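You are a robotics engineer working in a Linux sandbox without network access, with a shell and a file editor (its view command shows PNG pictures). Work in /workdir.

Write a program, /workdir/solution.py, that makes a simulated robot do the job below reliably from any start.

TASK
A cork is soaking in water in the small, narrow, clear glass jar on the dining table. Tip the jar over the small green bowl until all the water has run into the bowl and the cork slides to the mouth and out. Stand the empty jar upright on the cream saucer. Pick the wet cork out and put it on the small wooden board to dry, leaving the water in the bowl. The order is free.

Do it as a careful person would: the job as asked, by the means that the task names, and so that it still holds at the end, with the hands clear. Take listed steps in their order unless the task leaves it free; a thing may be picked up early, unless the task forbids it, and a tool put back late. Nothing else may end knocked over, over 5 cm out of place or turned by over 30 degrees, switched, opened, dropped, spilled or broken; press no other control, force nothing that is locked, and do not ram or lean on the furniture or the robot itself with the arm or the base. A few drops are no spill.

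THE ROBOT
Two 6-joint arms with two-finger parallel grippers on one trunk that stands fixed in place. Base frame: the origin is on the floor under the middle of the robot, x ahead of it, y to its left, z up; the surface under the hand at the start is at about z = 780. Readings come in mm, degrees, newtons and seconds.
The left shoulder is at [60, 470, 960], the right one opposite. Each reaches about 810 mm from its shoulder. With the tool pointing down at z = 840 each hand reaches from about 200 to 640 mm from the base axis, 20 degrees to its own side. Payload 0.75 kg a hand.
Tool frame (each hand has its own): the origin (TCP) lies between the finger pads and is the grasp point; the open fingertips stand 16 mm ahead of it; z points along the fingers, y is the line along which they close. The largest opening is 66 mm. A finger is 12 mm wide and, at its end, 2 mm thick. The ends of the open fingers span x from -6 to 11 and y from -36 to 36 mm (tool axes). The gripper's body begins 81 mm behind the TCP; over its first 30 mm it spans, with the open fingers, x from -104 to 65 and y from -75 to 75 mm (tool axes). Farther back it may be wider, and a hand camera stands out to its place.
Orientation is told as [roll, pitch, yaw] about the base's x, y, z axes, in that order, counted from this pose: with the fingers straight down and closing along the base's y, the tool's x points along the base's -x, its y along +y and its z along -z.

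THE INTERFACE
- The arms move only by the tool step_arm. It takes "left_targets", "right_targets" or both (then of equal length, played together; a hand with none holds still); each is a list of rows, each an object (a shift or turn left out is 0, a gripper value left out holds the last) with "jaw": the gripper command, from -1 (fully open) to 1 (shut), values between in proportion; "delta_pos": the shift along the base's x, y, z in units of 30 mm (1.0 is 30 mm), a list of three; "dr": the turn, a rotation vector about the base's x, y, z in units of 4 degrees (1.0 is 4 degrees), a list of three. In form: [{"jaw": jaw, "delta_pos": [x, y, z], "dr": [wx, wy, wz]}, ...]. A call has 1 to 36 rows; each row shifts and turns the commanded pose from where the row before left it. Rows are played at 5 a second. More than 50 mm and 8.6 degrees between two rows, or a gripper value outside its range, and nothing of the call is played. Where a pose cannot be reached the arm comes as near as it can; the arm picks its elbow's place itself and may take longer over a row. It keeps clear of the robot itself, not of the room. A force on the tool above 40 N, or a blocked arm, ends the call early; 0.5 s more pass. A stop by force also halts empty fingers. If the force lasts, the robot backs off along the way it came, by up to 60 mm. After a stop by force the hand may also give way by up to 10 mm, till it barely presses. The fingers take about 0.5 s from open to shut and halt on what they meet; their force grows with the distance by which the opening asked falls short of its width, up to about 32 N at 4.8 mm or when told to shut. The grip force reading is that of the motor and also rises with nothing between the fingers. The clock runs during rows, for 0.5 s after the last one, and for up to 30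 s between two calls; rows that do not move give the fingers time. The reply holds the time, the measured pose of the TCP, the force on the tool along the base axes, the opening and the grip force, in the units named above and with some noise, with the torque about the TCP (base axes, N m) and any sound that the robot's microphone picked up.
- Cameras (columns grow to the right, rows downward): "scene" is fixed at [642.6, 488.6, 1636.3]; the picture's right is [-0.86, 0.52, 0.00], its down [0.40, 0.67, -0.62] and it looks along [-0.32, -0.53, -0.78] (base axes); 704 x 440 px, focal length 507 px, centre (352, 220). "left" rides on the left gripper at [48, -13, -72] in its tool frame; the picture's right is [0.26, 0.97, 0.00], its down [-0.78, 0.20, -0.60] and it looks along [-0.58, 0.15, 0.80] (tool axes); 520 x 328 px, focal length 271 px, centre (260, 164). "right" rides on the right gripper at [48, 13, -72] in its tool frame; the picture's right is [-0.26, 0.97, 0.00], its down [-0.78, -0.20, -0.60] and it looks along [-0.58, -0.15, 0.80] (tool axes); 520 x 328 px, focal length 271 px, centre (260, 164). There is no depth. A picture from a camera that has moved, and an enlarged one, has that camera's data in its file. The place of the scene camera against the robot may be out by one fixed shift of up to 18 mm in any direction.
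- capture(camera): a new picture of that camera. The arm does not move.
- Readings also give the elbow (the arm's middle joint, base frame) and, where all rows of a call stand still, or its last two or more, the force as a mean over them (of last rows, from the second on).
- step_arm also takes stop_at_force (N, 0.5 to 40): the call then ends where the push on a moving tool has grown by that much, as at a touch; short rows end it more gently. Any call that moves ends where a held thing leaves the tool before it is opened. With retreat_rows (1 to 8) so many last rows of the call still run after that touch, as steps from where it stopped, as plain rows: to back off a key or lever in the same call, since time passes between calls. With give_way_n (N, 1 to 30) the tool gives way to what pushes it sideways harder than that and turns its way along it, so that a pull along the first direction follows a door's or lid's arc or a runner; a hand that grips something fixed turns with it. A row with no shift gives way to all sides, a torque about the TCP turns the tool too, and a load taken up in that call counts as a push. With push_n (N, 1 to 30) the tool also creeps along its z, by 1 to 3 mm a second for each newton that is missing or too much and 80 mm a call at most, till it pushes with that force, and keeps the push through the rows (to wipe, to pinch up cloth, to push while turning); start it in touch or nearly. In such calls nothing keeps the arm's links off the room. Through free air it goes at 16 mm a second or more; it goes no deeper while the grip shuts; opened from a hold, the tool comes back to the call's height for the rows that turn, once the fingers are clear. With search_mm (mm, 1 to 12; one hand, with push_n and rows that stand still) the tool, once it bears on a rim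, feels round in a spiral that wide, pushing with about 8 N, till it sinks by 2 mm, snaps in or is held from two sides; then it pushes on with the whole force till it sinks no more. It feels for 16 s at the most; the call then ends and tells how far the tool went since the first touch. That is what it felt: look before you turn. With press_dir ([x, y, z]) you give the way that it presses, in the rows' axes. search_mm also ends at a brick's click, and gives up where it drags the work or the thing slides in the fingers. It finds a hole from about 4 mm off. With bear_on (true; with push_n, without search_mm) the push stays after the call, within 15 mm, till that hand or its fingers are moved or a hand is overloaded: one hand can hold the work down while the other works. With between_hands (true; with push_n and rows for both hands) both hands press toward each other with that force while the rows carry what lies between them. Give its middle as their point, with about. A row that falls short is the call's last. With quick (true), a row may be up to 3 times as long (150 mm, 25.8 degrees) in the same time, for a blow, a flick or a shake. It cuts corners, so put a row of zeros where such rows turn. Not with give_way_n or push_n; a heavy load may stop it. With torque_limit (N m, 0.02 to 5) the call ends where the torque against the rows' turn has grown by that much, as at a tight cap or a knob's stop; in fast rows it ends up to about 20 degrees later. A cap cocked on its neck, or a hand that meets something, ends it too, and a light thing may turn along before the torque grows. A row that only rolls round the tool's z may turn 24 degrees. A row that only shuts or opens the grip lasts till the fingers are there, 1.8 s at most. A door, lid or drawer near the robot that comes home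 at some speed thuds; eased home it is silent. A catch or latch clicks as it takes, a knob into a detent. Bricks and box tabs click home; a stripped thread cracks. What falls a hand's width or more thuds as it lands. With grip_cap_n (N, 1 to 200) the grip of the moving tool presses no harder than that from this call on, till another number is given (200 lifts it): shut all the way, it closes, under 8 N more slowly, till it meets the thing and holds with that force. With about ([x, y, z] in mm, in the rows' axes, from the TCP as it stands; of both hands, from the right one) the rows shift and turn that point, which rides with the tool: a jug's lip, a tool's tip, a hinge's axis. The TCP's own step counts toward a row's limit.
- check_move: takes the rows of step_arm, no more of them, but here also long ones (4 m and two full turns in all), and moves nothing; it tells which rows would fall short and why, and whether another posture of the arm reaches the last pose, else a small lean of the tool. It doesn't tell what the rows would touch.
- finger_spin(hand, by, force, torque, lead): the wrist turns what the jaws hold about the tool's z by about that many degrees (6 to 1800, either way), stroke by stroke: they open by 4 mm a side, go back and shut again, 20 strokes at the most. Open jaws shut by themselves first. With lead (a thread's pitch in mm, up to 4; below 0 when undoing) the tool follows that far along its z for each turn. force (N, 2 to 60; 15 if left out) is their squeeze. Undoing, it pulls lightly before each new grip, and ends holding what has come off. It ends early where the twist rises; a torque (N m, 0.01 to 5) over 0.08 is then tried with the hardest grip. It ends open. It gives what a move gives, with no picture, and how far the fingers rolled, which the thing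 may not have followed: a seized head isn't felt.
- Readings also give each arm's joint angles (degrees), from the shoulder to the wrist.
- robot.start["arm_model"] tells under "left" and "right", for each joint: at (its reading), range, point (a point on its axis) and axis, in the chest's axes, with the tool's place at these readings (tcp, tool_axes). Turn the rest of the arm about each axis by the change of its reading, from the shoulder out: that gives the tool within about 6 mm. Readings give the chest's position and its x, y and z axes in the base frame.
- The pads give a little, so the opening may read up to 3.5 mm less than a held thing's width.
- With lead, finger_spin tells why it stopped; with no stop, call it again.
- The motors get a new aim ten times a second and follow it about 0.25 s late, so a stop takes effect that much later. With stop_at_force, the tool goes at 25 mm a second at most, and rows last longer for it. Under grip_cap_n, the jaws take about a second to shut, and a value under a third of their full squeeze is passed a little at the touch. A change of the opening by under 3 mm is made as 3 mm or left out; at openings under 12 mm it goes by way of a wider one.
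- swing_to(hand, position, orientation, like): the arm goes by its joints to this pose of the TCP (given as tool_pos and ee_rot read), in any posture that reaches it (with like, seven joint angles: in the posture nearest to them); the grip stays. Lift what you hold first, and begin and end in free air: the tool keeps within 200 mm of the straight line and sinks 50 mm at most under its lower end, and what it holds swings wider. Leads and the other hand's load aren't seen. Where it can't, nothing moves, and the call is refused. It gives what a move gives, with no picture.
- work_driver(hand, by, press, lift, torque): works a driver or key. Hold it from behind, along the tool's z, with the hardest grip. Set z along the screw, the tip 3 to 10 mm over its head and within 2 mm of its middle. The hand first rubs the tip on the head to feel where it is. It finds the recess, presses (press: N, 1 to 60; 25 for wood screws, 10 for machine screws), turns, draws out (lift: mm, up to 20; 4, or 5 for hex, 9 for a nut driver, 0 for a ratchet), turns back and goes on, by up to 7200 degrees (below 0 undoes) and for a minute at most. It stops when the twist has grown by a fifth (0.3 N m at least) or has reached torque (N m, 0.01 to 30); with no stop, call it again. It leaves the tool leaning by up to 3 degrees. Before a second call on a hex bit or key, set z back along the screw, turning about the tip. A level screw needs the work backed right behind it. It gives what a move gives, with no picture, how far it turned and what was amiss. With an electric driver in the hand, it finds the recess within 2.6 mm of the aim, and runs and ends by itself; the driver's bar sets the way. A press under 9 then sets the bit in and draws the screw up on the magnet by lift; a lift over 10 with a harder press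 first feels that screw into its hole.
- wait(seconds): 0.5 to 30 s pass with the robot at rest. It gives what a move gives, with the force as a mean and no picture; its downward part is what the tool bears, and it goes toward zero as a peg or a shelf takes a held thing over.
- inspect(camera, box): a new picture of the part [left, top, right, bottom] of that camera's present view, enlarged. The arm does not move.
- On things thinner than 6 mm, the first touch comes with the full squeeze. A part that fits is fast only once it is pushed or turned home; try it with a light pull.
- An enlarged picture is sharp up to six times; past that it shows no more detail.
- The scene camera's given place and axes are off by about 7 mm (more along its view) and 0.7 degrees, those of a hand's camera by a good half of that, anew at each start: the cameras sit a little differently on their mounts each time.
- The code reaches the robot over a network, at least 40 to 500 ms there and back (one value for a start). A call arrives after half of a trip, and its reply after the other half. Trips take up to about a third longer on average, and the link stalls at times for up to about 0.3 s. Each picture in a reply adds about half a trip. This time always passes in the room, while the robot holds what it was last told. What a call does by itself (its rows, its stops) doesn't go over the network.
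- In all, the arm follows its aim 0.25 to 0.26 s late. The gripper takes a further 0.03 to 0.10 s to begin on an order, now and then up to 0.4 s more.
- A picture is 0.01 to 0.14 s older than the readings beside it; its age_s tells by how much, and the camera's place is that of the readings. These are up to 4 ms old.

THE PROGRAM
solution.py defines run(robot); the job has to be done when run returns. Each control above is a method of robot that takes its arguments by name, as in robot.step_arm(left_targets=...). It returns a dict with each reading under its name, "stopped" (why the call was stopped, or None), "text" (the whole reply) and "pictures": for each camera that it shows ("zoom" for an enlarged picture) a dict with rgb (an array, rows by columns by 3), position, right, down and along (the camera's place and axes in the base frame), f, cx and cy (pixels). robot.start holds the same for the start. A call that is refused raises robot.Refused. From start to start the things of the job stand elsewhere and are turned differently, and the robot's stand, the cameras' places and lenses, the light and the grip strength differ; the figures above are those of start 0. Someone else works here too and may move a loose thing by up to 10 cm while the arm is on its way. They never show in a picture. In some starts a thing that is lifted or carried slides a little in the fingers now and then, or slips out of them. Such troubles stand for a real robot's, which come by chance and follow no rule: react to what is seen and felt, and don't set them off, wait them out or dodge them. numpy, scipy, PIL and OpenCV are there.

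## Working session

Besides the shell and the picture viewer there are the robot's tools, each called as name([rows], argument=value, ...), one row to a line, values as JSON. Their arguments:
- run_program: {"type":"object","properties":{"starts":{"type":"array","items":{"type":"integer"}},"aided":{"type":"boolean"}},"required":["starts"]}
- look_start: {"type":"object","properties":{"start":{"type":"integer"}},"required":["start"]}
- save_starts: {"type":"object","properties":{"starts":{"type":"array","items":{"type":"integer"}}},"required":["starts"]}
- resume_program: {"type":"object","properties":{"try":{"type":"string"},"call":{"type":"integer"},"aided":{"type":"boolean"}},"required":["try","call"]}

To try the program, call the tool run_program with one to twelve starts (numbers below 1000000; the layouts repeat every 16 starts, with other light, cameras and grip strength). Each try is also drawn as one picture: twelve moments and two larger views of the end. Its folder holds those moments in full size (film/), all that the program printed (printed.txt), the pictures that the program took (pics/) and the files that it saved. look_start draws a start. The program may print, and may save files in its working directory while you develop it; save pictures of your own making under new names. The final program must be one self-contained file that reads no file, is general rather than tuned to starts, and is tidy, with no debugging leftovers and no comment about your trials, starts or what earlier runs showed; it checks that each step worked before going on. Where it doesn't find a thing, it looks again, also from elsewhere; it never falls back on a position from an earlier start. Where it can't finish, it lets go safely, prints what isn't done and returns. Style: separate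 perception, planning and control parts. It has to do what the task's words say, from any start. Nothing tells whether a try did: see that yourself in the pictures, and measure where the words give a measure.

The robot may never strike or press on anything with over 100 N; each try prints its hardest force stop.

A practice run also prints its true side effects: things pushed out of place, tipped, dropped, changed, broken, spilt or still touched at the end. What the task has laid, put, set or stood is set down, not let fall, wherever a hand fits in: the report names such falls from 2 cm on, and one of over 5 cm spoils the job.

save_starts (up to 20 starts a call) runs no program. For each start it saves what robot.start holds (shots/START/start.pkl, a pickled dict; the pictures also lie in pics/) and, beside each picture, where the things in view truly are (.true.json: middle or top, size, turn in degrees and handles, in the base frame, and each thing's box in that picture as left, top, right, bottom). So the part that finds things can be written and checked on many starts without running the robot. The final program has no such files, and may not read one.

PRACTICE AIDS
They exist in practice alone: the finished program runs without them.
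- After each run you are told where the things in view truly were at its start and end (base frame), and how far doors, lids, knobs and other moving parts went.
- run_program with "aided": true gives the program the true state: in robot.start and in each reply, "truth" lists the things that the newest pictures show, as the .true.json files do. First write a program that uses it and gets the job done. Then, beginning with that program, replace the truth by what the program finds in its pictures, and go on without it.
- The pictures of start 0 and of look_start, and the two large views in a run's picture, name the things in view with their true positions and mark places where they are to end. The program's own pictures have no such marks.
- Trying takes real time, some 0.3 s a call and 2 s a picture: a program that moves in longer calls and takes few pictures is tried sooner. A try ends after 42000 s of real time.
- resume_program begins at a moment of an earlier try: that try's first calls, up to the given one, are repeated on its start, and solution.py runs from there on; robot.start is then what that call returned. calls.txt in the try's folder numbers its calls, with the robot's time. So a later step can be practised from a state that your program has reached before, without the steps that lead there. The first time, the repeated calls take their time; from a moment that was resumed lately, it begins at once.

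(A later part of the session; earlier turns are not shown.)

```bash
cd /workdir; ls runs/010_start22 runs/010_start22/*/ | head -80; cat runs/010_start17/log.txt 2>/dev/null | cut -c1-200 | head -220
```

```text
runs/010_start22:
calls.txt
film
film.png
log.pkl
log.txt
pics
printed.txt
solution.py

runs/010_start22/film/:
00_0s.png
01_14s.png
02_33s.png
03_57s.png
04_69s.png
05_81s.png
06_93s.png
07_106s.png
08_118s.png
09_141s.png
10_157s.png
11_170s.png

runs/010_start22/pics/:
000_left.json
000_left.png
000_right.json
000_right.png
000_scene.json
000_scene.png
006_left.json
006_left.png
009_left.json
009_left.png
011_left.json
011_left.png
013_left.json
013_left.png
018_left.json
018_left.png
020_left.json
020_left.png
026_left.json
026_left.png
028_left.json
028_left.png
029_left.json
029_left.png
030_left.json
030_left.png
031_left.json
031_left.png
033_left.json
033_left.png
046_left.json
046_left.png
049_left.json
049_left.png
051_left.json
051_left.png
054_left.json
054_left.png
060_left.json
060_left.png
062_left.json
062_left.png
064_left.json
064_left.png
076_left.json
076_left.png
080_left.json
080_left.png
082_left.json
082_left.png
084_left.json
084_left.png
088_left.json
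088_left.png
090_left.json
      true glass jar [420.0, 120.0, 828.0]
      true bowl [418.0, -43.0, 812.0]
      true saucer [420.0, 280.0, 789.0]
      true cork [420.0, 120.0, 810.0]
      true wooden board [420.0, -230.0, 791.0]
#0   find bowl 0.85 b0 [419.2 -49.5 781. ] yaw 66 lean [0. 0.] moved [-30.8 -49.5   0. ] 0.92s
#0   find saucer 1.00 b0 [420.7 277.9 781. ] yaw 1 lean [0. 0.] moved [-29.3 277.9   0. ] 0.31s
#0   find board 0.71 b0 [ 423.6 -238.4  781. ] yaw 91 lean [0. 0.] moved [ -26.4 -238.4   -0. ] 2.10s
#0   find bread bowl 0.97 b0 [757.8  18.9 781. ] yaw -0 lean [0. 0.] moved [307.8  18.9   0. ] 0.12s
#1 r t=7.8 n=13 [ 412.2 -395.2 1041. ] err [-1.3 -2.5  2.3] dq [-0.9  0.4 -0.9  1.   1.6 -0.9] way -+-+-- F [-13.6, -2.1, -6.0] w 66.0
#3 l t=12.3 n=1 [419.2 -49.5 996. ] err [-0.8 -0.3 -1.8] dq [ 0.1  0.3 -0.6  1.3 -1.  -0.7] way +++-++ F [1.7, -2.7, 6.0] w 66.0
      mount left [ 2.9  3.3 -9.7]
#4   find bowl 0.88 b0 [414.9 -33.9 776.3] yaw 3 lean [ 0. -0.] moved [-4.3 15.6 -4.7] 0.08s
#5 l t=15.2 n=7 [ 415.7  129.8 1026. ] err [0.  1.8 1.6] dq [-0.2 -0.4  0.3 -0.   0.3 -0.2] way --+-++ F [8.8, -14.4, -0.4] w 66.0
#6   find jar 0.96 b0 [420.8 129.8 779.8] yaw -2 lean [ 0.4 -1.7] moved [ 5.1  0.  -1.2] 0.18s
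#7 l t=17.3 n=3 [420.8 129.8 949.8] err [-0.8 -1.7  0.1] dq [ 0.2  0.1 -0.  -0.7  0.   0.7] way -++-++ F [0.4, -1.3, 5.8] w 66.0
#8   find jar 0.95 b0 [422.6 131.5 780.9] yaw 1 lean [ 0.2 -1.6] moved [1.8 1.7 1.1] 0.21s
#9 l t=19.1 n=2 [422.6 131.5 905.9] err [-1.8 -1.4  0.8] dq [ 0.1 -0.3 -0.   0.9  0.7 -1.1] way -++--+ F [1.4, -1.5, 6.0] w 66.0
#10   find jar 0.93 b0 [423.  132.3 781.2] yaw 2 lean [-0.  -1.2] moved [0.4 0.8 0.4] 0.28s
#11 l t=20.7 n=1 [423.  132.3 903.7] err [ 0.5  0.7 -2.2] dq [-0.   0.3 -0.  -0.  -0.3  0.3] way -++--+ F [-0.1, -0.5, 5.6] w 66.0
#12 l t=22.9 n=7 [423.  132.3 846.2] err [-1.  -0.2 -0.7] dq [ 0.1  0.1  0.3 -1.1 -0.3  1.1] way -++--+ F [-1.7, 0.1, 5.6] w 66.0
      true glass jar [419. 117. 828.] tilt 0 yaw -92.0
      true cork [419. 117. 809.] tilt 38 yaw -77.0
#13 jaw 46.8 29.9 [422.8, 132.0, 845.7]
      true glass jar [420. 118. 854.] tilt 0 yaw -92.0
      true cork [420. 118. 835.] tilt 37 yaw -77.0
#14 l t=25.6 n=2 [422.8 132.  875.7] err [ 0.4  0.6 -4.5] dq [-0.2  0.6  0.1 -1.7 -0.1  1.6] way ---++- F [-1.9, -1.1, -9.9] w 46.8
      true glass jar [398.  86. 884.] tilt 1 yaw -103.0
      true cork [398.  86. 865.] tilt 37 yaw -87.0
#16 l t=27.5 n=4 [403.   97.6 901. ] err [-0.6  1.3  0.8] dq [ 0.1 -0.3  0.2  0.8 -0.2 -0.7] way +---+- F [-0.5, -0.8, -10.4] w 46.8
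#17   find bowl 0.88 b0 [426.2 -33.  784.4] yaw 57 lean [0.  0.1] moved [11.3  0.9  8.1] 0.10s
      true glass jar [453. -48. 920.] tilt 114 yaw 40.0
      true cork [460. -45. 912.] tilt 115 yaw 66.0
#18 jaw 46.8 29.4 [446.6, -33.0, 913.4]
      true glass jar [428. -59. 940.] tilt 140 yaw 34.0
      true cork [418. -23. 797.] tilt 90 yaw 90.0
#19 l t=39.8 n=53 [429.9 -35.  926.5] err [-1.1 -1.7  0.5] dq [ 0.1 -0.1 -0.2  0.2  0.5  0.1] way +++--- F [0.2, -0.2, 4.9] w 46.8
      true glass jar [408.  86. 889.] tilt 1 yaw -102.0
#20 l t=47.4 n=30 [412.3  98.2 907. ] err [0.3 0.9 0.5] dq [-0.  -0.1  0.2 -0.3 -0.3 -0.1] way --+--+ F [8.9, -13.4, -8.2] w 46.8
      true glass jar [418. 277. 882.] tilt 3 yaw -76.0
#22 l t=51.0 n=13 [416.4 293.5 896. ] err [ 0.3 -2.   3.2] dq [ 0.3 -0.3 -0.2  0.4 -0.1 -0.2] way --+--+ F [9.9, -9.4, -9.1] w 46.8
#23   find saucer 0.94 b0 [418.7 294.2 779.1] yaw 0 lean [ 0.2 -0.4] moved [ 2.2  0.7 -1.9] 0.05s
#24   share cork_field 0.018
#26   find saucer 0.94 b0 [419.  293.9 779.1] yaw -3 lean [ 0.1 -0.5] moved [ 0.3 -0.3 -1.9] 0.05s
      true glass jar [420. 280. 871.] tilt 2 yaw -75.0
#27 l t=52.7 n=1 [419.  293.9 889.1] err [ 0.2  0.9 -0.4] dq [-0.3  0.   0.1 -0.8  0.1  0.9] way -++--+ F [-0.2, -0.8, 5.3] w 46.8
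#28   find saucer 0.86 b0 [418.7 294.7 779. ] yaw -2 lean [ 0.4 -0.3] moved [-0.2  0.9 -0.2] 0.05s
      true glass jar [420. 279. 849.] tilt 2 yaw -75.0
#29 l t=54.3 n=3 [418.7 294.7 867. ] err [ 0.4  0.2 -0.5] dq [-0.2  0.  -0.1 -0.1  0.3  0.1] way +++--+ F [2.1, 0.3, 5.0] w 46.8
      true glass jar [419. 280. 845.] tilt 2 yaw -75.0
#30 l t=55.5 n=2 [418.7 294.7 863. ] err [ 0.2  0.7 -0.5] dq [-0.1 -0.1 -0.2  0.7  0.5 -0.9] way +++--+ F [2.3, -0.3, 6.3] w 46.8
      true glass jar [419. 280. 841.] tilt 2 yaw -75.0
#31 l t=56.7 n=2 [418.7 294.7 859. ] err [ 0.2  0.8 -0.2] dq [-0.1 -0.1 -0.2  0.8  0.5 -1. ] way +++--+ F [1.5, 0.5, 6.4] w 46.8
      true glass jar [419. 279. 836.] tilt 2 yaw -75.0
#32 l t=57.9 n=2 [418.7 294.7 855. ] err [-0.1  0.8 -1.2] dq [-0.1  0.  -0.1  0.7  0.5 -0.9] way +++--+ F [0.7, -0.1, 6.9] w 46.8
      true glass jar [419. 279. 834.] tilt 2 yaw -75.0
#33 l t=59.1 n=2 [418.7 294.7 851. ] err [0.2 0.4 0.9] dq [-0.1 -0.3 -0.1  0.8  0.6 -1.1] way +++--+ F [-0.8, 0.8, 8.3] w 46.8
#34 l t=60.3 n=2 [418.7 294.7 847. ] err [ 1.3 -0.1  4.3] dq [-0.1 -0.7 -0.1  0.7  0.3 -1.3] way +++--+ F [-1.8, 1.1, 11.4] w 46.8
      true glass jar [421. 278. 833.] tilt 0 yaw -76.0
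#35 jaw 65.8 0.1 [419.3, 294.5, 847.9]
#36 l t=63.5 n=5 [382.7 298.5 888.7] err [ 1.9 -0.   2.6] dq [ 0.1 -0.1 -0.3  0.7 -0.5 -0.7] way +-+++- F [9.8, -8.2, -10.3] w 65.8
#37 l t=65.1 n=4 [384.6 298.5 951. ] err [-2.1  1.1 -0.2] dq [-0.1 -0.5  0.7 -0.8  0.4  0.7] way +--++- F [0.4, -4.0, -9.5] w 65.8
#38   find jar 0.52 b0 [415.5 293.2 783.4] yaw -6 lean [0.8 0.7] moved [-3.3 -1.5 -0.6] 0.05s
#39 l t=66.9 n=3 [382.5 299.6 996. ] err [0.1 0.1 0. ] dq [-0.2 -0.1 -0.   0.3  0.3 -0.2] way +--+-- F [3.8, -0.4, -10.3] w 65.8
#40 l t=68.9 n=6 [ 490.5  378.5 1046. ] err [ 1.  -2.  -2.9] dq [ 0.3  0.7 -0.5  0.8 -0.6 -0.5] way -+-+-- F [-11.8, 5.0, -3.6] w 65.8
#41 r t=71.0 n=6 [ 376.4 -252.3  971. ] err [-1.2  1.5 -2.5] dq [ 0.1 -0.1  0.7  0.3 -0.9 -0.1] way ++---+ F [-6.9, -5.6, -0.2] w 66.0
#42   find board 0.85 b0 [ 418.8 -233.8  781.9] yaw 88 lean [-0.8 -1.1] moved [ -0.4 -11.    0.9] 0.28s
#43   find cork 0.45 b2 [ 473.8 -192.6  801.9] yaw -4 lean [-0.  0.] moved [55.  41.2  0. ] 0.79s
#44 r t=75.7 n=7 [392.8 -72.9 971. ] err [-2.4  2.  -3.1] dq [ 0.3  0.5 -0.2  0.1  0.2  0.5] way ++--+- F [-14.1, -18.1, -6.2] w 66.0
#45   find bowl 0.68 b0 [414.1 -45.7 784.4] yaw 46 lean [ 0. -0.] moved [-12.1 -12.7   3.4] 0.07s
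#46 r t=77.4 n=3 [397.4 -65.7 909.4] err [ 0.8 -1.7 -1.6] dq [-0.2 -0.   0.4 -0.  -0.2 -0. ] way -+--+- F [-15.0, -16.1, -1.7] w 66.0
#47   find bowl 0.41 b0 [417.4 -44.9 782.9] yaw 65 lean [ 0.1 -0. ] moved [ 3.3  0.8 -1.5] 0.11s
#48   find cork 0.75 b0 [417.6 -24.5 787.9] yaw -2 lean [-0.  0.] moved [ 0.2 20.3  0. ] 0.53s
#49 r t=81.7 n=10 [400.7 -23.9 890.2] err [-1.4 -0.1  0.6] dq [ 0.4 -1.   1.7 -0.9 -1.6  0.3] way ++---+ F [-7.8, -10.7, 0.8] w 66.0
#50   find cork 0.79 b0 [414.  -24.7 787.9] yaw -1 lean [ 0. -0.] moved [-3.6 -0.2 -0. ] 0.59s
#51 jaw 40.0 0.1 [399.5, -23.5, 890.5]
#52 r t=85.0 n=2 [414.  -24.7 843.2] err [-1.1  0.8  0.4] dq [ 0.3 -0.4  0.7 -0.4 -0.7  0.4] way -+-+-- F [0.5, 2.3, 4.0] w 40.0
#53   find cork 0.76 b0 [414.6 -24.9 787.9] yaw 180 lean [-0. -0.] moved [ 0.7 -0.2  0. ] 0.30s
#54 r t=86.4 n=1 [415.4 -28.4 840.6] err [-1.7 -2.9 -4.3] dq [-0.1  0.2  0.5  0.2  0.1  0.3] way -+++-- F [4.3, 5.3, 4.2] w 40.0
#55 r t=87.4 n=1 [415.4 -28.4 833.3] err [-0.7 -1.9  0.3] dq [-0.1 -0.2  0.2  0.2  0.3 -0.7] way +++--- F [-7.1, -7.9, 3.6] w 40.0
#56 r t=88.8 n=3 [415.4 -28.4 815.1] err [ 1.4  0.9 -0.5] dq [-0.1  0.2 -0.3  0.2 -0.2 -0.2] way +++--+ F [5.4, 5.7, 3.7] w 40.0
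#57 r t=90.0 n=2 [415.4 -28.4 811.1] err [1.8 1.7 3.1] dq [-0.1 -0.1 -0.4  0.1 -0.1 -0.2] way +++--+ F [3.4, 3.2, 4.5] w 39.8
#58 r t=91.0 n=1 [415.4 -28.4 814.2] err [ 0.9  0.6 -0.1] dq [-0.1  0.1 -0.1  0.2 -0.2 -0.2] way +-+-++ F [7.9, 8.4, -6.7] w 40.0
      true cork [418. -25. 797.] tilt 90 yaw 92.0
#59 jaw 21.4 13.5 [416.3, -27.9, 814.6]
      true cork [420. -23. 867.] tilt 91 yaw 91.0
#60 r t=94.7 n=5 [416.3 -27.9 886. ] err [ 2.2  2.7 -1.6] dq [ 0.   0.7 -1.  -0.   0.   0. ] way +---++ F [-0.4, -1.7, -8.8] w 21.4
      true cork [ 416. -231.  874.] tilt 90 yaw 93.0
#61 r t=99.0 n=16 [ 410.8 -233.8  881.9] err [2.9 0.8 8.8] dq [-0.4 -0.5 -1.1  0.7  1.2 -0.8] way -+++-- F [2.5, 2.4, 6.1] w 21.4
#62   share plank_field 0.991
      true cork [ 420. -232.  870.] tilt 90 yaw 93.0
#63 r t=100.2 n=1 [ 418.8 -233.8  887.7] err [-1.1  0.2 -0.8] dq [ 0.2  0.   0.1 -0.1  0.1  0. ] way -+--++ F [-12.4, -7.7, 1.5] w 21.4
      true cork [ 421. -231.  829.] tilt 90 yaw 93.0
#64 r t=101.9 n=5 [ 418.8 -233.8  846.6] err [ 0.5  0.5 -1. ] dq [ 0.1  0.3 -0.2 -0.1  0.1  0.4] way -+++-- F [2.7, 1.7, 6.3] w 21.4
      true cork [ 421. -231.  826.] tilt 90 yaw 93.0
#65 r t=103.2 n=2 [ 418.8 -233.8  842.6] err [0.6 0.4 0.2] dq [ 0.   0.1 -0.3 -0.1  0.3  0.3] way -+++-- F [3.0, 2.3, 5.8] w 21.4
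      true cork [ 422. -231.  822.] tilt 90 yaw 93.0
#66 r t=104.3 n=2 [ 418.8 -233.8  838.6] err [ 1.3  0.9 -0.1] dq [ 0.   0.2 -0.4 -0.1  0.1  0.4] way -+++-- F [2.6, 2.4, 6.5] w 21.4
      true cork [ 421. -231.  817.] tilt 90 yaw 93.0
#67 r t=105.5 n=2 [ 418.8 -233.8  834.6] err [ 0.5  0.3 -0.4] dq [-0.   0.2 -0.3 -0.   0.3  0.2] way -+++-- F [0.3, 0.4, 5.7] w 21.4
      true cork [ 421. -232.  814.] tilt 90 yaw 93.0
#68 r t=106.7 n=2 [ 418.8 -233.8  830.6] err [ 0.4 -0.1  0.8] dq [-0.  -0.1 -0.1 -0.   0.1  0.3] way -+++-- F [2.6, 2.7, 5.9] w 21.4
      true cork [ 421. -231.  812.] tilt 90 yaw 92.0
#69 r t=107.9 n=2 [ 418.8 -233.8  826.6] err [0.9 0.3 2.1] dq [ 0.  -0.2 -0.2 -0.1  0.3  0.4] way -+++-- F [3.7, 2.2, 8.5] w 21.4
#70 jaw 40.4 0.1 [418.7, -233.6, 827.1]
#71 r t=111.1 n=5 [ 415.7 -237.7  886.8] err [0.9 1.1 0.3] dq [ 0.   0.1 -0.2  0.1 -0.1  0.1] way ----++ F [-1.7, 0.4, -9.6] w 40.4
#72 r t=112.7 n=4 [ 416.6 -236.6  951. ] err [ 3.6 -0.3  2.4] dq [-0.3  0.4 -1.   0.   0.6 -0.2] way ----++ F [0.1, 0.3, -8.1] w 40.4
#73 jaw 66.0 0.1 [420.6, -237.2, 954.1]
#74 r t=116.3 n=7 [ 375.4 -262.4  971. ] err [ 0.1 -0.6  2. ] dq [-0.2 -0.3 -0.   0.2  0.1  0.3] way +-+-+- F [14.1, 8.2, 0.1] w 66.0
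#75   find board 0.88 b0 [ 418.2 -233.9  781.8] yaw 88 lean [-0.8 -1. ] moved [-0.6 -0.1  0.8] 0.14s
#76   find cork 0.88 b0 [ 417.9 -230.6  801.9] yaw 0 lean [-0.  0.] moved [-0.4  3.4  0.1] 0.75s
#77 r t=118.6 n=2 [ 375.5 -263.   991. ] err [ 0.   0.1 -1.6] dq [ 0.1  0.4 -0.2 -0.2  0.3 -0.1] way +---+- F [0.8, -0.3, -8.4] w 66.0
#78 r t=120.6 n=6 [ 412.2 -395.2 1041. ] err [1.5 0.7 4.7] dq [-0.  -0.1 -0.7  0.1  0.3  0.3] way ----+- F [-2.3, 0.9, -9.3] w 66.0
Done: pour the water and the cork into the bowl.
Done: stand the jar on the saucer.
Done: clear the left hand.
Done: put the cork on the board.
Done: clear the right hand.
```

```bash
cd /workdir/dev; cat an_touch.py; python an_touch.py $(ls ../runs | grep ^010) 2>&1 | cut -c1-250; cat inhand.py; python inhand.py cork $(ls ../runs | grep ^010) 2>&1 | cut -c1-250 | head -80
```

```text
from common import *
for d in sys.argv[1:]:
    L=pickle.load(open(f'/workdir/runs/{d}/log.pkl','rb')); T={}; out=[]; prev=None
    for x in L:
        if x[0]=='call':
            r=x[4]
            if x[2]=='step_arm':
                side='left' if 'left_targets' in x[3] else 'right'; rows=x[3][side+'_targets']
                A=gt.rot_of(r[side+'_ee_rot']); tip=np.array(r[side+'_tool_pos'])+16*A[:,2]
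                if side=='right' and x[3].get('grip_cap_n'): out.append('grip w%.0f tip %.1f tilt %.0f (cork r %.0f z %.0f t%d)'%(r['right_gripper_width'],tip[2]-786,np.degrees(np.arccos(-A[2,2])),apart(T['cork']['centre'],T['bowl']['centre']),T['cork']['centre'][2],T['cork']['tilt']))
                if prev and prev[0]==side and prev[1]==1 and rows[0]['jaw']<1: out.append('%s release tip %.1f'%(side[0],tip[2]-801) if side=='right' else 'l release tcp %.1f'%(r['left_tool_pos'][2]-786-65))
                prev=(side,rows[-1]['jaw'])
            for t in r.get('truth',[]): T[t['name']]=t
    print(d,' | '.join(out))
010_start17 l release tcp -3.1 | grip w21 tip 12.7 tilt 6 (cork r 19 z 797 t90) | r release tip 10.2
010_start18 l release tcp -1.7 | grip w22 tip 9.2 tilt 6 (cork r 15 z 798 t90) | r release tip 6.0
010_start19 l release tcp 2.2 | l release tcp -7.7 | grip w21 tip 13.5 tilt 0 (cork r 10 z 798 t90) | r release tip 6.8
010_start20 l release tcp -5.5 | grip w22 tip 7.6 tilt 0 (cork r 12 z 797 t90) | r release tip 1.3
010_start22 l release tcp 0.0 | l release tcp 0.1 | l release tcp 16.5 | grip w0 tip -4.6 tilt 9 (cork r 18 z 805 t180) | r release tip -19.2
010_start23 l release tcp 0.1 | grip w22 tip 4.8 tilt 0 (cork r 10 z 797 t91) | r release tip 6.2
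010_start24 l release tcp 6.0 | l release tcp -0.5 | l release tcp 1.2 | l release tcp 0.4 | grip w22 tip 8.9 tilt 15 (cork r 17 z 805 t180) | r release tip 9.9
010_start25 l release tcp -8.0 | grip w22 tip 14.9 tilt 21 (cork r 7 z 797 t90) | r release tip 15.2
010_start26 l release tcp -3.3 | grip w21 tip -1.3 tilt 0 (cork r 13 z 797 t91) | r release tip 1.3
010_start28 l release tcp 1.3 | grip w22 tip -1.3 tilt 6 (cork r 8 z 797 t90) | r release tip 1.5
010_start29 l release tcp 7.6 | grip w22 tip 4.4 tilt 0 (cork r 12 z 797 t90) | r release tip 2.3
010_start30 l release tcp 3.7 | grip w22 tip 4.0 tilt 0 (cork r 11 z 798 t90) | r release tip 4.3
"""where the held thing is in the (read) tool frame, call by call"""
from common import *
for d in sys.argv[2:]:
    LOG=pickle.load(open(f'/workdir/runs/{d}/log.pkl','rb')); side,name=('left','glass jar') if sys.argv[1]=='jar' else ('right','cork'); out=[]
    for x in LOG:
        if x[0]=='call' and side+'_tool_pos' in x[4] and 10<x[4][side+'_gripper_width']<(55 if side=='left' else 27):
            r=x[4]; T={t['name']:t for t in r.get('truth',[])}
            if name in T:
                A=gt.rot_of(r[side+'_ee_rot']); 
                if side=='left': A=A@JAR_IN_HAND.T
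                v=A.T@(T[name]['centre']-np.array(r[side+'_tool_pos'])); out.append('#%d(%.0f %.0f %.0f t%d w%.1f)'%(x[1],*v,T[name]['tilt'],r[side+'_gripper_width']))
    print(d,' '.join(out))
010_start17 #59(-1 1 18 t90 w21.4) #60(-0 1 18 t91 w21.4) #61(-1 0 17 t90 w21.4) #63(-1 0 17 t90 w21.4) #64(-1 1 17 t90 w21.4) #65(-1 1 17 t90 w21.4) #66(-1 0 17 t90 w21.4) #67(-1 1 17 t90 w21.4) #68(-1 0 18 t90 w21.4) #69(-0 1 17 t90 w21.4)
010_start18 #61(-1 2 13 t90 w22.1) #62(-1 2 13 t90 w21.4) #63(-2 1 13 t90 w21.4) #65(-1 1 12 t91 w21.4) #66(-1 1 16 t88 w21.4) #67(-2 1 16 t88 w21.4) #68(-1 1 15 t88 w21.4) #69(-1 2 15 t88 w21.4) #70(-1 1 16 t88 w21.4) #71(-1 1 15 t90 w21.4) #72(-1 2
010_start19 #89(-5 1 18 t90 w21.4) #90(-5 2 18 t89 w21.4) #91(-5 1 17 t90 w21.4) #93(-6 1 17 t91 w21.4) #94(-5 1 18 t90 w21.4) #95(-5 1 18 t90 w21.4) #96(-5 1 17 t90 w21.4) #97(-5 1 18 t90 w21.4) #98(-5 0 18 t90 w21.4) #99(-5 1 17 t90 w21.4) #100(-5 
010_start20 #64(-13 -5 14 t90 w21.5) #65(-13 -4 13 t90 w21.5) #66(-11 -4 13 t89 w21.5) #68(-10 -4 12 t88 w21.5) #69(-10 -4 13 t88 w21.5) #70(-10 -4 12 t88 w21.5) #71(-10 -3 12 t88 w21.5) #72(-10 -3 12 t88 w21.5) #73(-9 -4 13 t88 w21.5) #74(-10 -4 12 
010_start22 
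010_start23 #63(-2 -0 10 t90 w21.7) #64(-1 -0 11 t90 w21.7) #65(-2 0 10 t90 w21.3) #67(-2 -1 10 t90 w21.3) #68(-1 0 10 t90 w21.3) #69(-2 0 10 t90 w21.3) #70(-2 -0 10 t90 w21.3) #71(-2 1 10 t90 w21.3) #72(-1 -0 10 t90 w21.3) #73(-2 0 10 t90 w21.3)
010_start24 #153(2 2 5 t180 w21.5) #154(2 2 5 t180 w21.5) #155(2 1 6 t180 w21.5) #157(2 2 6 t180 w21.5) #158(2 2 6 t180 w21.5) #159(1 1 6 t180 w21.5) #160(1 1 6 t180 w21.5) #161(2 2 5 t180 w21.5) #162(2 2 6 t180 w21.5) #163(1 2 5 t180 w21.5)
010_start25 #63(9 -5 16 t90 w21.9) #64(9 -4 17 t90 w21.9) #65(11 -3 17 t91 w21.4) #67(11 -3 17 t91 w21.4) #68(11 -3 17 t91 w21.4) #69(11 -3 17 t91 w21.4) #70(11 -2 17 t91 w21.4) #71(11 -3 17 t91 w21.4) #72(11 -4 17 t91 w21.4) #73(11 -3 16 t90 w21.4) 
010_start26 #62(6 9 4 t90 w21.1) #63(6 8 3 t90 w21.1) #64(4 5 4 t91 w21.1) #66(4 4 3 t91 w21.1) #67(4 5 4 t91 w21.1) #68(4 5 4 t91 w21.1) #69(4 5 4 t91 w21.1) #70(4 5 4 t91 w21.1) #71(4 5 3 t91 w21.1) #72(4 5 3 t91 w21.1) #73(5 5 4 t91 w21.1) #74(4 5
010_start28 #62(10 -3 4 t90 w22.0) #63(11 -2 2 t90 w22.0) #64(8 0 5 t92 w22.0) #66(8 0 5 t92 w22.0) #67(8 -1 5 t92 w22.0) #68(8 -1 5 t93 w22.0) #69(8 -2 5 t93 w22.0) #70(8 -2 5 t92 w22.0) #71(8 -2 5 t90 w22.0) #72(8 -2 2 t90 w21.2)
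010_start29 #60(-2 -0 9 t90 w22.1) #61(-3 0 10 t90 w22.1) #62(-3 1 9 t90 w22.1) #64(-3 -0 9 t90 w22.1) #65(-3 1 8 t90 w22.1) #66(-3 0 8 t90 w22.1) #67(-3 0 8 t90 w22.1) #68(-3 0 8 t90 w22.1) #69(-3 1 8 t90 w22.1) #70(-3 0 7 t90 w21.6) #71(-3 0 7 t90 
010_start30 #62(-0 0 9 t90 w21.5) #63(-0 -0 9 t90 w21.5) #64(0 0 10 t90 w21.5) #66(-0 0 9 t91 w21.5) #67(0 -1 10 t90 w21.5) #68(-0 -0 9 t90 w21.5) #69(-0 -0 9 t90 w21.5) #70(-0 -0 9 t90 w21.5) #71(-1 -0 10 t90 w21.5) #72(-1 0 9 t90 w21.5)
```

```bash
cd /workdir; cat runs/010_start17/printed.txt | tail -30 | cut -c1-300; cat runs/010_start22/printed.txt | tail -30 | cut -c1-300; head -20 runs/010_start22/calls.txt | cut -c1-200
```

```text
#1 Trouble: the left arm cannot swing there.
#37 Trouble: the jar is not seen standing in the middle of the saucer.
#63 Trouble: the jar is not seen standing in the middle of the saucer.
#120 Trouble: the right hand missed its grip.
#132 Traceback (most recent call last):
  File "solution.py", line 1152, in run
    try: _run(PX)
         ~~~~^^^^
  File "solution.py", line 1089, in run
    "put the cork on the board": left.pours > 0 and attempt(right.dry_cork, 7),
                                                    ~~~~~~~^^^^^^^^^^^^^^^^^^^
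  File "solution.py", line 1075, in attempt
    step()
    ~~~~^^
  File "solution.py", line 1062, in dry_cork
    self.take(self.locate_cork())
              ~~~~~~~~~~~~~~~~^^
  File "solution.py", line 1028, in locate_cork
    return self.seek(CORK_ON_CLOTH, at_height(near, TABLE_Z), LOOKOUT_HEIGHT)
                                    ~~~~~~~~~^^^^^^^^^^^^^^^
  File "solution.py", line 71, in at_height
    return np.array([point[0], point[1], z], float)
                     ~~~~~^^^
TypeError: 'NoneType' object is not subscriptable

1 7.9 s step_arm
2 11.3 s swing_to
3 12.3 s step_arm
4 12.3 s capture
5 14.4 s step_arm
6 14.4 s capture
7 16.5 s step_arm
8 16.5 s capture
9 18.3 s step_arm
10 18.3 s capture
11 21.0 s step_arm
12 22.4 s step_arm
13 23.5 s step_arm
14 23.6 s capture
15 25.2 s step_arm
16 25.3 s capture
17 33.5 s step_arm
18 37.6 s step_arm
19 45.2 s step_arm
20 45.2 s capture
```

```bash
cd /workdir; for s in 26 28; do echo == $s; grep -n "r t=\|jaw\|TEXT\|true cork\|Trouble" runs/010_start$s/log.txt | tail -52 | cut -c1-220; done
```

```text
== 26
32:      true cork [415. -61. 900.] tilt 115 yaw -9.0
33:#17 jaw 46.8 32.5 [427.0, -58.1, 906.2]
35:      true cork [405. -83. 798.] tilt 90 yaw 96.0
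62:#36 jaw 65.8 0.1 [470.5, 238.1, 847.7]
68:#42 r t=80.3 n=5 [ 424.9 -298.2  971. ] err [-1.2 -0.5 -0.1] dq [-0.1 -0.2  0.3  0.3 -0.1 -0.4] way ++---- F [-9.7, -5.3, -1.1] w 66.0
71:#45 r t=85.1 n=8 [372.9 -97.8 971. ] err [ 0.2  0.5 -2.7] dq [ 0.   0.   0.5 -0.  -0.7  0.5] way ++--+- F [-13.8, -17.3, -6.0] w 66.0
73:#47 r t=87.5 n=3 [383.9 -99.8 904.4] err [-1.9  0.4  0.8] dq [ 0.2 -0.2  0.1 -0.   0.1 -0.5] way -++--- F [2.4, 3.4, 7.4] w 66.0
76:#50 r t=92.1 n=7 [382.7 -99.7 899.6] err [ 0.7 -1.  -0.8] dq [ 0.1 -0.1  0.3 -0.6 -0.3  0.7] way -++--+ F [0.2, -1.8, 3.7] w 66.0
78:#52 jaw 40.1 0.0 [383.2, -100.9, 897.8]
79:#53 r t=96.4 n=3 [404.8 -93.9 838.6] err [-3.2 -0.4 -1.3] dq [ 0.3 -0.4  1.  -0.2 -0.6 -0.4] way -+-+-+ F [-14.4, -14.8, 2.3] w 40.1
81:#55 r t=98.3 n=1 [406.7 -89.4 834.3] err [0.9 0.6 0. ] dq [-0.1 -0.1  0.1  0.2 -0.5 -0. ] way -+-+++ F [-16.3, -17.4, 0.0] w 40.1
82:#56 r t=99.8 n=3 [406.7 -89.4 810.7] err [-0.2 -0.6  0.7] dq [-0.1 -0.2  0.2  0.2  0.   0.2] way +++--+ F [4.1, 5.0, 5.1] w 39.8
84:#57 r t=101.2 n=2 [406.7 -89.4 806.7] err [-0.7  0.1  1.4] dq [ 0.1 -0.1 -0.1 -0.2  0.3  0.6] way ++---- F [-12.0, -12.9, 4.8] w 39.8
86:      true cork [405. -87. 797.] tilt 91 yaw 96.0
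87:#58 r t=102.6 n=2 [406.7 -89.4 802.7] err [0.  0.7 2.2] dq [ 0.1 -0.2 -0.1 -0.1  0.1  0.3] way -+++-- F [3.1, 4.0, 5.8] w 39.8
88:      true cork [405. -84. 798.] tilt 90 yaw 97.0
89:#59 r t=104.0 n=2 [406.7 -89.4 798.7] err [0.  0.5 2.3] dq [ 0.1 -0.2 -0.1 -0.2  0.2  0.4] way -+++-- F [4.2, 4.3, 7.4] w 40.1
90:      true cork [399. -83. 797.] tilt 93 yaw 96.0
91:#60 r t=105.3 n=2 [406.7 -89.4 794.7] err [0.6 1.2 6.5] dq [ 0.1 -0.6 -0.2 -0.2  0.4  0.4] way -+++-- F [0.0, 2.2, 12.0] w 40.1
92:      true cork [396. -82. 797.] tilt 91 yaw 98.0
93:#61 r t=106.5 n=1 [406.7 -89.4 801.2] err [0.4 0.9 0. ] dq [ 0.1 -0.   0.1 -0.3 -0.3  0.4] way -++++- F [-0.2, 1.0, 5.4] w 39.8
95:      true cork [400. -83. 797.] tilt 90 yaw 95.0
96:#62 jaw 21.1 12.7 [407.3, -91.1, 800.7]
97:      true cork [400. -84. 879.] tilt 90 yaw 95.0
98:#63 r t=111.0 n=6 [407.3 -91.1 886. ] err [-0.1  0.1 -4.3] dq [-0.   0.8 -0.6  0.1  0.5  0.3] way ---++- F [-1.2, -0.8, -9.1] w 21.1
99:      true cork [ 459. -282.  885.] tilt 91 yaw 94.0
100:#64 r t=114.6 n=13 [ 461.  -287.2  881.6] err [2.6 1.2 7. ] dq [-0.1 -0.3 -1.   0.2  0.9 -0.3] way --+--- F [17.6, 8.5, -3.2] w 21.1
102:      true cork [ 464. -283.  882.] tilt 91 yaw 94.0
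103:#66 r t=116.3 n=1 [ 468.9 -286.   885.6] err [-0.5 -0.5 -0.2] dq [-0.1 -0.2  0.4  0.2 -0.3 -0.2] way -+--+- F [-18.5, -7.2, -2.1] w 21.1
104:      true cork [ 464. -283.  833.] tilt 91 yaw 95.0
105:#67 r t=118.5 n=6 [ 468.9 -286.   836.8] err [ 0.2 -1.3  0.4] dq [-0.2 -0.  -0.1  0.2  0.3 -0.3] way +++--+ F [4.7, 0.7, 5.7] w 21.1
106:      true cork [ 465. -283.  830.] tilt 91 yaw 95.0
107:#68 r t=119.8 n=2 [ 468.9 -286.   832.8] err [ 0.6 -1.   0.8] dq [-0.2  0.  -0.2  0.2  0.4 -0.3] way +++--+ F [3.3, 1.8, 5.6] w 21.1
108:      true cork [ 464. -283.  826.] tilt 91 yaw 95.0
109:#69 r t=121.2 n=2 [ 468.9 -286.   828.8] err [-0.3 -1.2  1.2] dq [-0.2 -0.2  0.   0.2  0.3 -0.4] way +++--+ F [3.2, 0.3, 6.5] w 21.1
110:      true cork [ 464. -283.  822.] tilt 91 yaw 95.0
111:#70 r t=122.6 n=2 [ 468.9 -286.   824.8] err [-0.1 -0.9  1. ] dq [-0.2 -0.1 -0.1  0.2  0.3 -0.3] way +++--+ F [4.6, 1.0, 5.4] w 21.1
112:      true cork [ 464. -283.  818.] tilt 91 yaw 95.0
113:#71 r t=123.9 n=2 [ 468.9 -286.   820.8] err [ 0.2 -0.9  0.5] dq [-0.2 -0.  -0.1  0.2  0.3 -0.3] way +++--+ F [4.3, 1.2, 6.3] w 21.1
114:      true cork [ 464. -283.  814.] tilt 91 yaw 95.0
115:#72 r t=125.3 n=2 [ 468.9 -286.   816.8] err [ 0.2 -0.9  0.4] dq [-0.2  0.  -0.1  0.2  0.3 -0.3] way +++--+ F [2.9, 0.2, 6.3] w 21.1
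116:   TEXT stopped in row 3 (right hand): the force on the tool passed its limit at 40 N (the readings are from after the stop); the commanded pose is now the measured one ['stopped in row 3 (right hand): the force on t
117:#74 jaw 21.1 11.9 [469.3, -286.1, 818.2]
118:#74 r t=128.5 n=2 [ 468.9 -286.   812.8] err [ 0.4 -0.1  5.4] dq [-0.1 -0.7 -0.   0.2  0.5  0. ] way +++--+ F [-4.3, -1.1, -0.9] w 21.1
119:      true cork [ 464. -275.  813.] tilt 90 yaw 95.0
120:#75 jaw 40.1 0.1 [469.3, -286.1, 818.3]
121:#76 r t=132.1 n=5 [ 469.2 -286.   878.3] err [ 4.7  1.8 -2.4] dq [ 0.4  1.1 -1.3 -1.   0.3  0.4] way +---++ F [-0.7, -1.9, -8.6] w 40.1
122:#77 r t=134.0 n=5 [ 473.9 -284.2  951. ] err [ 1.7  0.7 -0.2] dq [ 0.   0.4 -0.6 -0.1  0.2  0.2] way +---+- F [-1.5, -1.4, -9.2] w 40.1
123:#78 jaw 66.0 0.0 [476.0, -283.3, 951.2]
124:#79 r t=137.6 n=3 [ 421.5 -307.3  971. ] err [1.  1.3 3.8] dq [-0.  -0.1 -0.6  0.3  0.4 -0.1] way --++-- F [16.3, 8.3, 0.3] w 66.0
127:#82 r t=140.3 n=2 [ 422.5 -306.   991. ] err [-0.9 -0.6 -1.3] dq [-0.  -0.3  0.6  0.  -0.6 -0. ] way ---++- F [-1.1, 0.8, -9.5] w 66.0
128:#83 r t=142.1 n=4 [ 412.1 -395.2 1041. ] err [0.4 1.6 1.5] dq [ 0.2  0.1 -0.4  0.1  0.3  0.1] way ----+- F [0.9, 0.4, -9.2] w 66.0
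== 28
11:      true cork [470.  20. 809.] tilt 34 yaw -94.0
22:      true cork [469.  19. 808.] tilt 37 yaw -101.0
23:#13 jaw 47.2 31.4 [473.6, 23.7, 849.8]
25:      true cork [469.  21. 832.] tilt 37 yaw -101.0
28:      true cork [491.   2. 863.] tilt 37 yaw -106.0
32:      true cork [ 494. -119.  879.] tilt 126 yaw -29.0
33:#18 jaw 47.2 30.8 [536.2, -112.1, 912.5]
34:   TEXT None ['heard: thud']
36:      true cork [ 506. -118.  796.] tilt 90 yaw 97.0
62:#37 jaw 66.0 0.0 [469.5, 181.1, 852.3]
68:#43 r t=80.9 n=3 [ 414.  -355.2  971. ] err [-2.  -2.6  0.6] dq [-0.5 -0.6  0.6  0.4 -0.1 -0.7] way +++--+ F [3.0, -0.1, 6.8] w 66.0
71:#46 r t=85.7 n=8 [ 478.8 -151.6  971. ] err [-2.7  5.  -5.5] dq [ 0.7  0.2  0.7 -0.2 -1.   1.1] way ++--+- F [-17.0, -13.5, -5.1] w 66.0
73:#48 r t=88.1 n=3 [ 506.7 -145.3  905.9] err [-1.4 -1.4 -0.1] dq [-0.1 -0.4  0.6  0.2 -0.2 -0.6] way -+-+-- F [-9.7, -6.9, 1.9] w 66.0
76:#51 r t=92.0 n=3 [ 490.3 -136.3  899.1] err [-0.6  0.1 -0.1] dq [ 0.3 -0.5  0.9 -0.6 -0.9  0.3] way ++--++ F [-14.9, -13.3, -1.5] w 66.0
78:#53 jaw 40.0 0.2 [489.4, -135.4, 898.9]
79:#54 r t=96.0 n=2 [ 510.1 -124.9  852.1] err [-2.5 -0.  -2.3] dq [ 0.1  0.2  0.1  0.1  0.4 -0.4] way -+-+-+ F [-17.7, -13.2, 1.0] w 40.0
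81:#56 r t=97.8 n=1 [ 511.8 -121.7  846.8] err [ 0.4 -0.6  0.3] dq [-0.1 -0.1  0.1 -0.  -0.1  0.1] way -+-+-+ F [-18.2, -13.5, 1.1] w 40.0
82:#57 r t=99.7 n=4 [ 511.8 -121.7  819.6] err [ 2.2 -0.1  1.2] dq [-0.1  0.1 -0.4 -0.2  0.1  0.5] way -+++-- F [5.0, 3.6, 4.7] w 40.0
83:#58 r t=101.0 n=2 [ 511.8 -121.7  815.6] err [ 1.8 -0.1  0.9] dq [-0.1  0.  -0.2 -0.2 -0.1  0.5] way -+++-- F [5.3, 3.4, 5.0] w 40.0
84:#59 r t=102.4 n=2 [ 511.8 -121.7  811.6] err [ 1.3 -0.5  0.8] dq [-0.  -0.2  0.2 -0.2 -0.4  0.5] way -+++-- F [4.5, 2.2, 5.6] w 40.0
85:#60 r t=103.8 n=2 [ 511.8 -121.7  807.6] err [ 2.3  0.3 -0.2] dq [-0.1  0.2 -0.4 -0.1 -0.1  0.4] way -+-+-- F [-1.9, -1.7, 3.8] w 40.0
86:#61 r t=105.2 n=2 [ 511.8 -121.7  803.6] err [ 1.3 -0.8  0.5] dq [-0.1 -0.1  0.1 -0.  -0.2  0.4] way -+++-- F [3.9, 2.6, 4.8] w 40.0
87:      true cork [ 503. -128.  796.] tilt 90 yaw 96.0
88:#62 jaw 22.0 14.3 [511.9, -123.3, 800.6]
89:      true cork [ 504. -128.  880.] tilt 90 yaw 96.0
90:#63 r t=109.7 n=6 [ 511.9 -123.3  886. ] err [ 2.3 -1.1 -2.4] dq [-0.3  0.2  0.2  0.1 -0.6  0.2] way ---++- F [-2.8, -1.2, -8.4] w 22.0
91:      true cork [ 462. -352.  880.] tilt 92 yaw 68.0
92:#64 r t=113.7 n=15 [ 465.4 -351.8  877.2] err [3.9 1.1 8.1] dq [-0.2 -0.1 -1.6  0.5  1.7 -0.7] way --++-- F [16.0, 5.0, -1.6] w 22.0
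94:      true cork [ 466. -352.  876.] tilt 92 yaw 67.0
95:#66 r t=115.4 n=1 [ 473.3 -350.2  882.3] err [-0.1 -0.8 -0.9] dq [-0.2  0.1  0.1  0.3 -0.  -0.3] way ++---+ F [-11.8, -4.3, 1.3] w 22.0
96:      true cork [ 466. -352.  827.] tilt 92 yaw 58.0
97:#67 r t=117.6 n=6 [ 473.3 -350.2  833. ] err [-0.5  1.  -0.6] dq [ 0.3 -0.   0.1 -0.4 -0.2  0.5] way +++--- F [1.0, 0.2, 5.9] w 22.0
98:      true cork [ 466. -352.  822.] tilt 93 yaw 56.0
99:#68 r t=119.0 n=2 [ 473.3 -350.2  829. ] err [-0.1  1.  -0.9] dq [ 0.3  0.   0.1 -0.4 -0.4  0.3] way -+++-- F [3.4, 1.8, 5.6] w 22.0
100:      true cork [ 465. -353.  818.] tilt 93 yaw 56.0
101:#69 r t=120.4 n=2 [ 473.3 -350.2  825. ] err [-1.1  0.7 -1.4] dq [ 0.3 -0.1  0.4 -0.4 -0.6  0.2] way -+++-- F [3.1, 1.0, 6.5] w 22.0
102:      true cork [ 466. -352.  814.] tilt 92 yaw 60.0
103:#70 r t=121.7 n=2 [ 473.3 -350.2  821. ] err [-0.5  1.3 -1.3] dq [ 0.2  0.2 -0.  -0.1 -0.   0. ] way -+-+-- F [-10.9, -2.2, 3.5] w 22.0
104:      true cork [ 467. -352.  812.] tilt 90 yaw 94.0
105:#71 r t=123.1 n=2 [ 473.3 -350.2  817. ] err [0.4 1.5 1.1] dq [ 0.2 -0.1 -0.2  0.   0.1 -0.1] way -+++-- F [3.4, 2.0, 8.9] w 22.0
106:      true cork [ 467. -352.  814.] tilt 90 yaw -85.0
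107:#72 r t=125.0 n=2 [ 473.3 -350.2  813. ] err [0.9 1.8 3.5] dq [ 0.2 -0.5 -0.  -0.  -0.   0. ] way -+++-+ F [5.0, 0.8, 14.2] w 21.2
108:   TEXT stopped in row 1 (right hand): the force on the tool passed its limit at 61 N (the readings are from after the stop); the commanded pose is now the measured one ['stopped in row 1 (right hand): the force on t
109:      true cork [ 472. -350.  813.] tilt 90 yaw -84.0
111:#73 jaw 36.8 0.0 [474.5, -346.8, 818.4]
112:#74 jaw 40.0 0.1 [474.8, -348.3, 818.4]
113:#75 r t=130.0 n=5 [ 470.5 -351.2  878.1] err [ 3.1  2.6 -0. ] dq [ 0.8  0.1 -0.2 -1.5 -0.8  1.1] way ----++ F [-0.9, 0.9, -9.4] w 40.0
114:#76 r t=131.9 n=5 [ 473.6 -348.6  951. ] err [1.3 0.2 1.1] dq [ 0.   0.2 -0.5 -0.1  0.3  0.1] way ----++ F [-0.7, 0.6, -8.4] w 40.0
115:#77 jaw 66.0 0.1 [475.6, -348.9, 952.9]
116:#78 r t=135.2 n=3 [ 423.3 -364.7  971. ] err [1.  0.5 2. ] dq [-0.1 -0.1 -0.3  0.2  0.1  0.2] way +-+-+- F [14.8, 3.4, 0.6] w 66.0
119:#81 r t=137.9 n=2 [ 424.3 -364.2  991. ] err [ 0.1 -0.4 -1.1] dq [ 0.1  0.2 -0.1 -0.4  0.2 -0.1] way +---+- F [0.7, 0.7, -8.4] w 66.0
120:#82 r t=139.6 n=3 [ 412.2 -395.3 1041. ] err [ 0.5 -0.1  2.8] dq [-0.1 -0.1 -0.4  0.1  0.3 -0.3] way ---++- F [-1.1, 1.1, -9.4] w 66.0
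```

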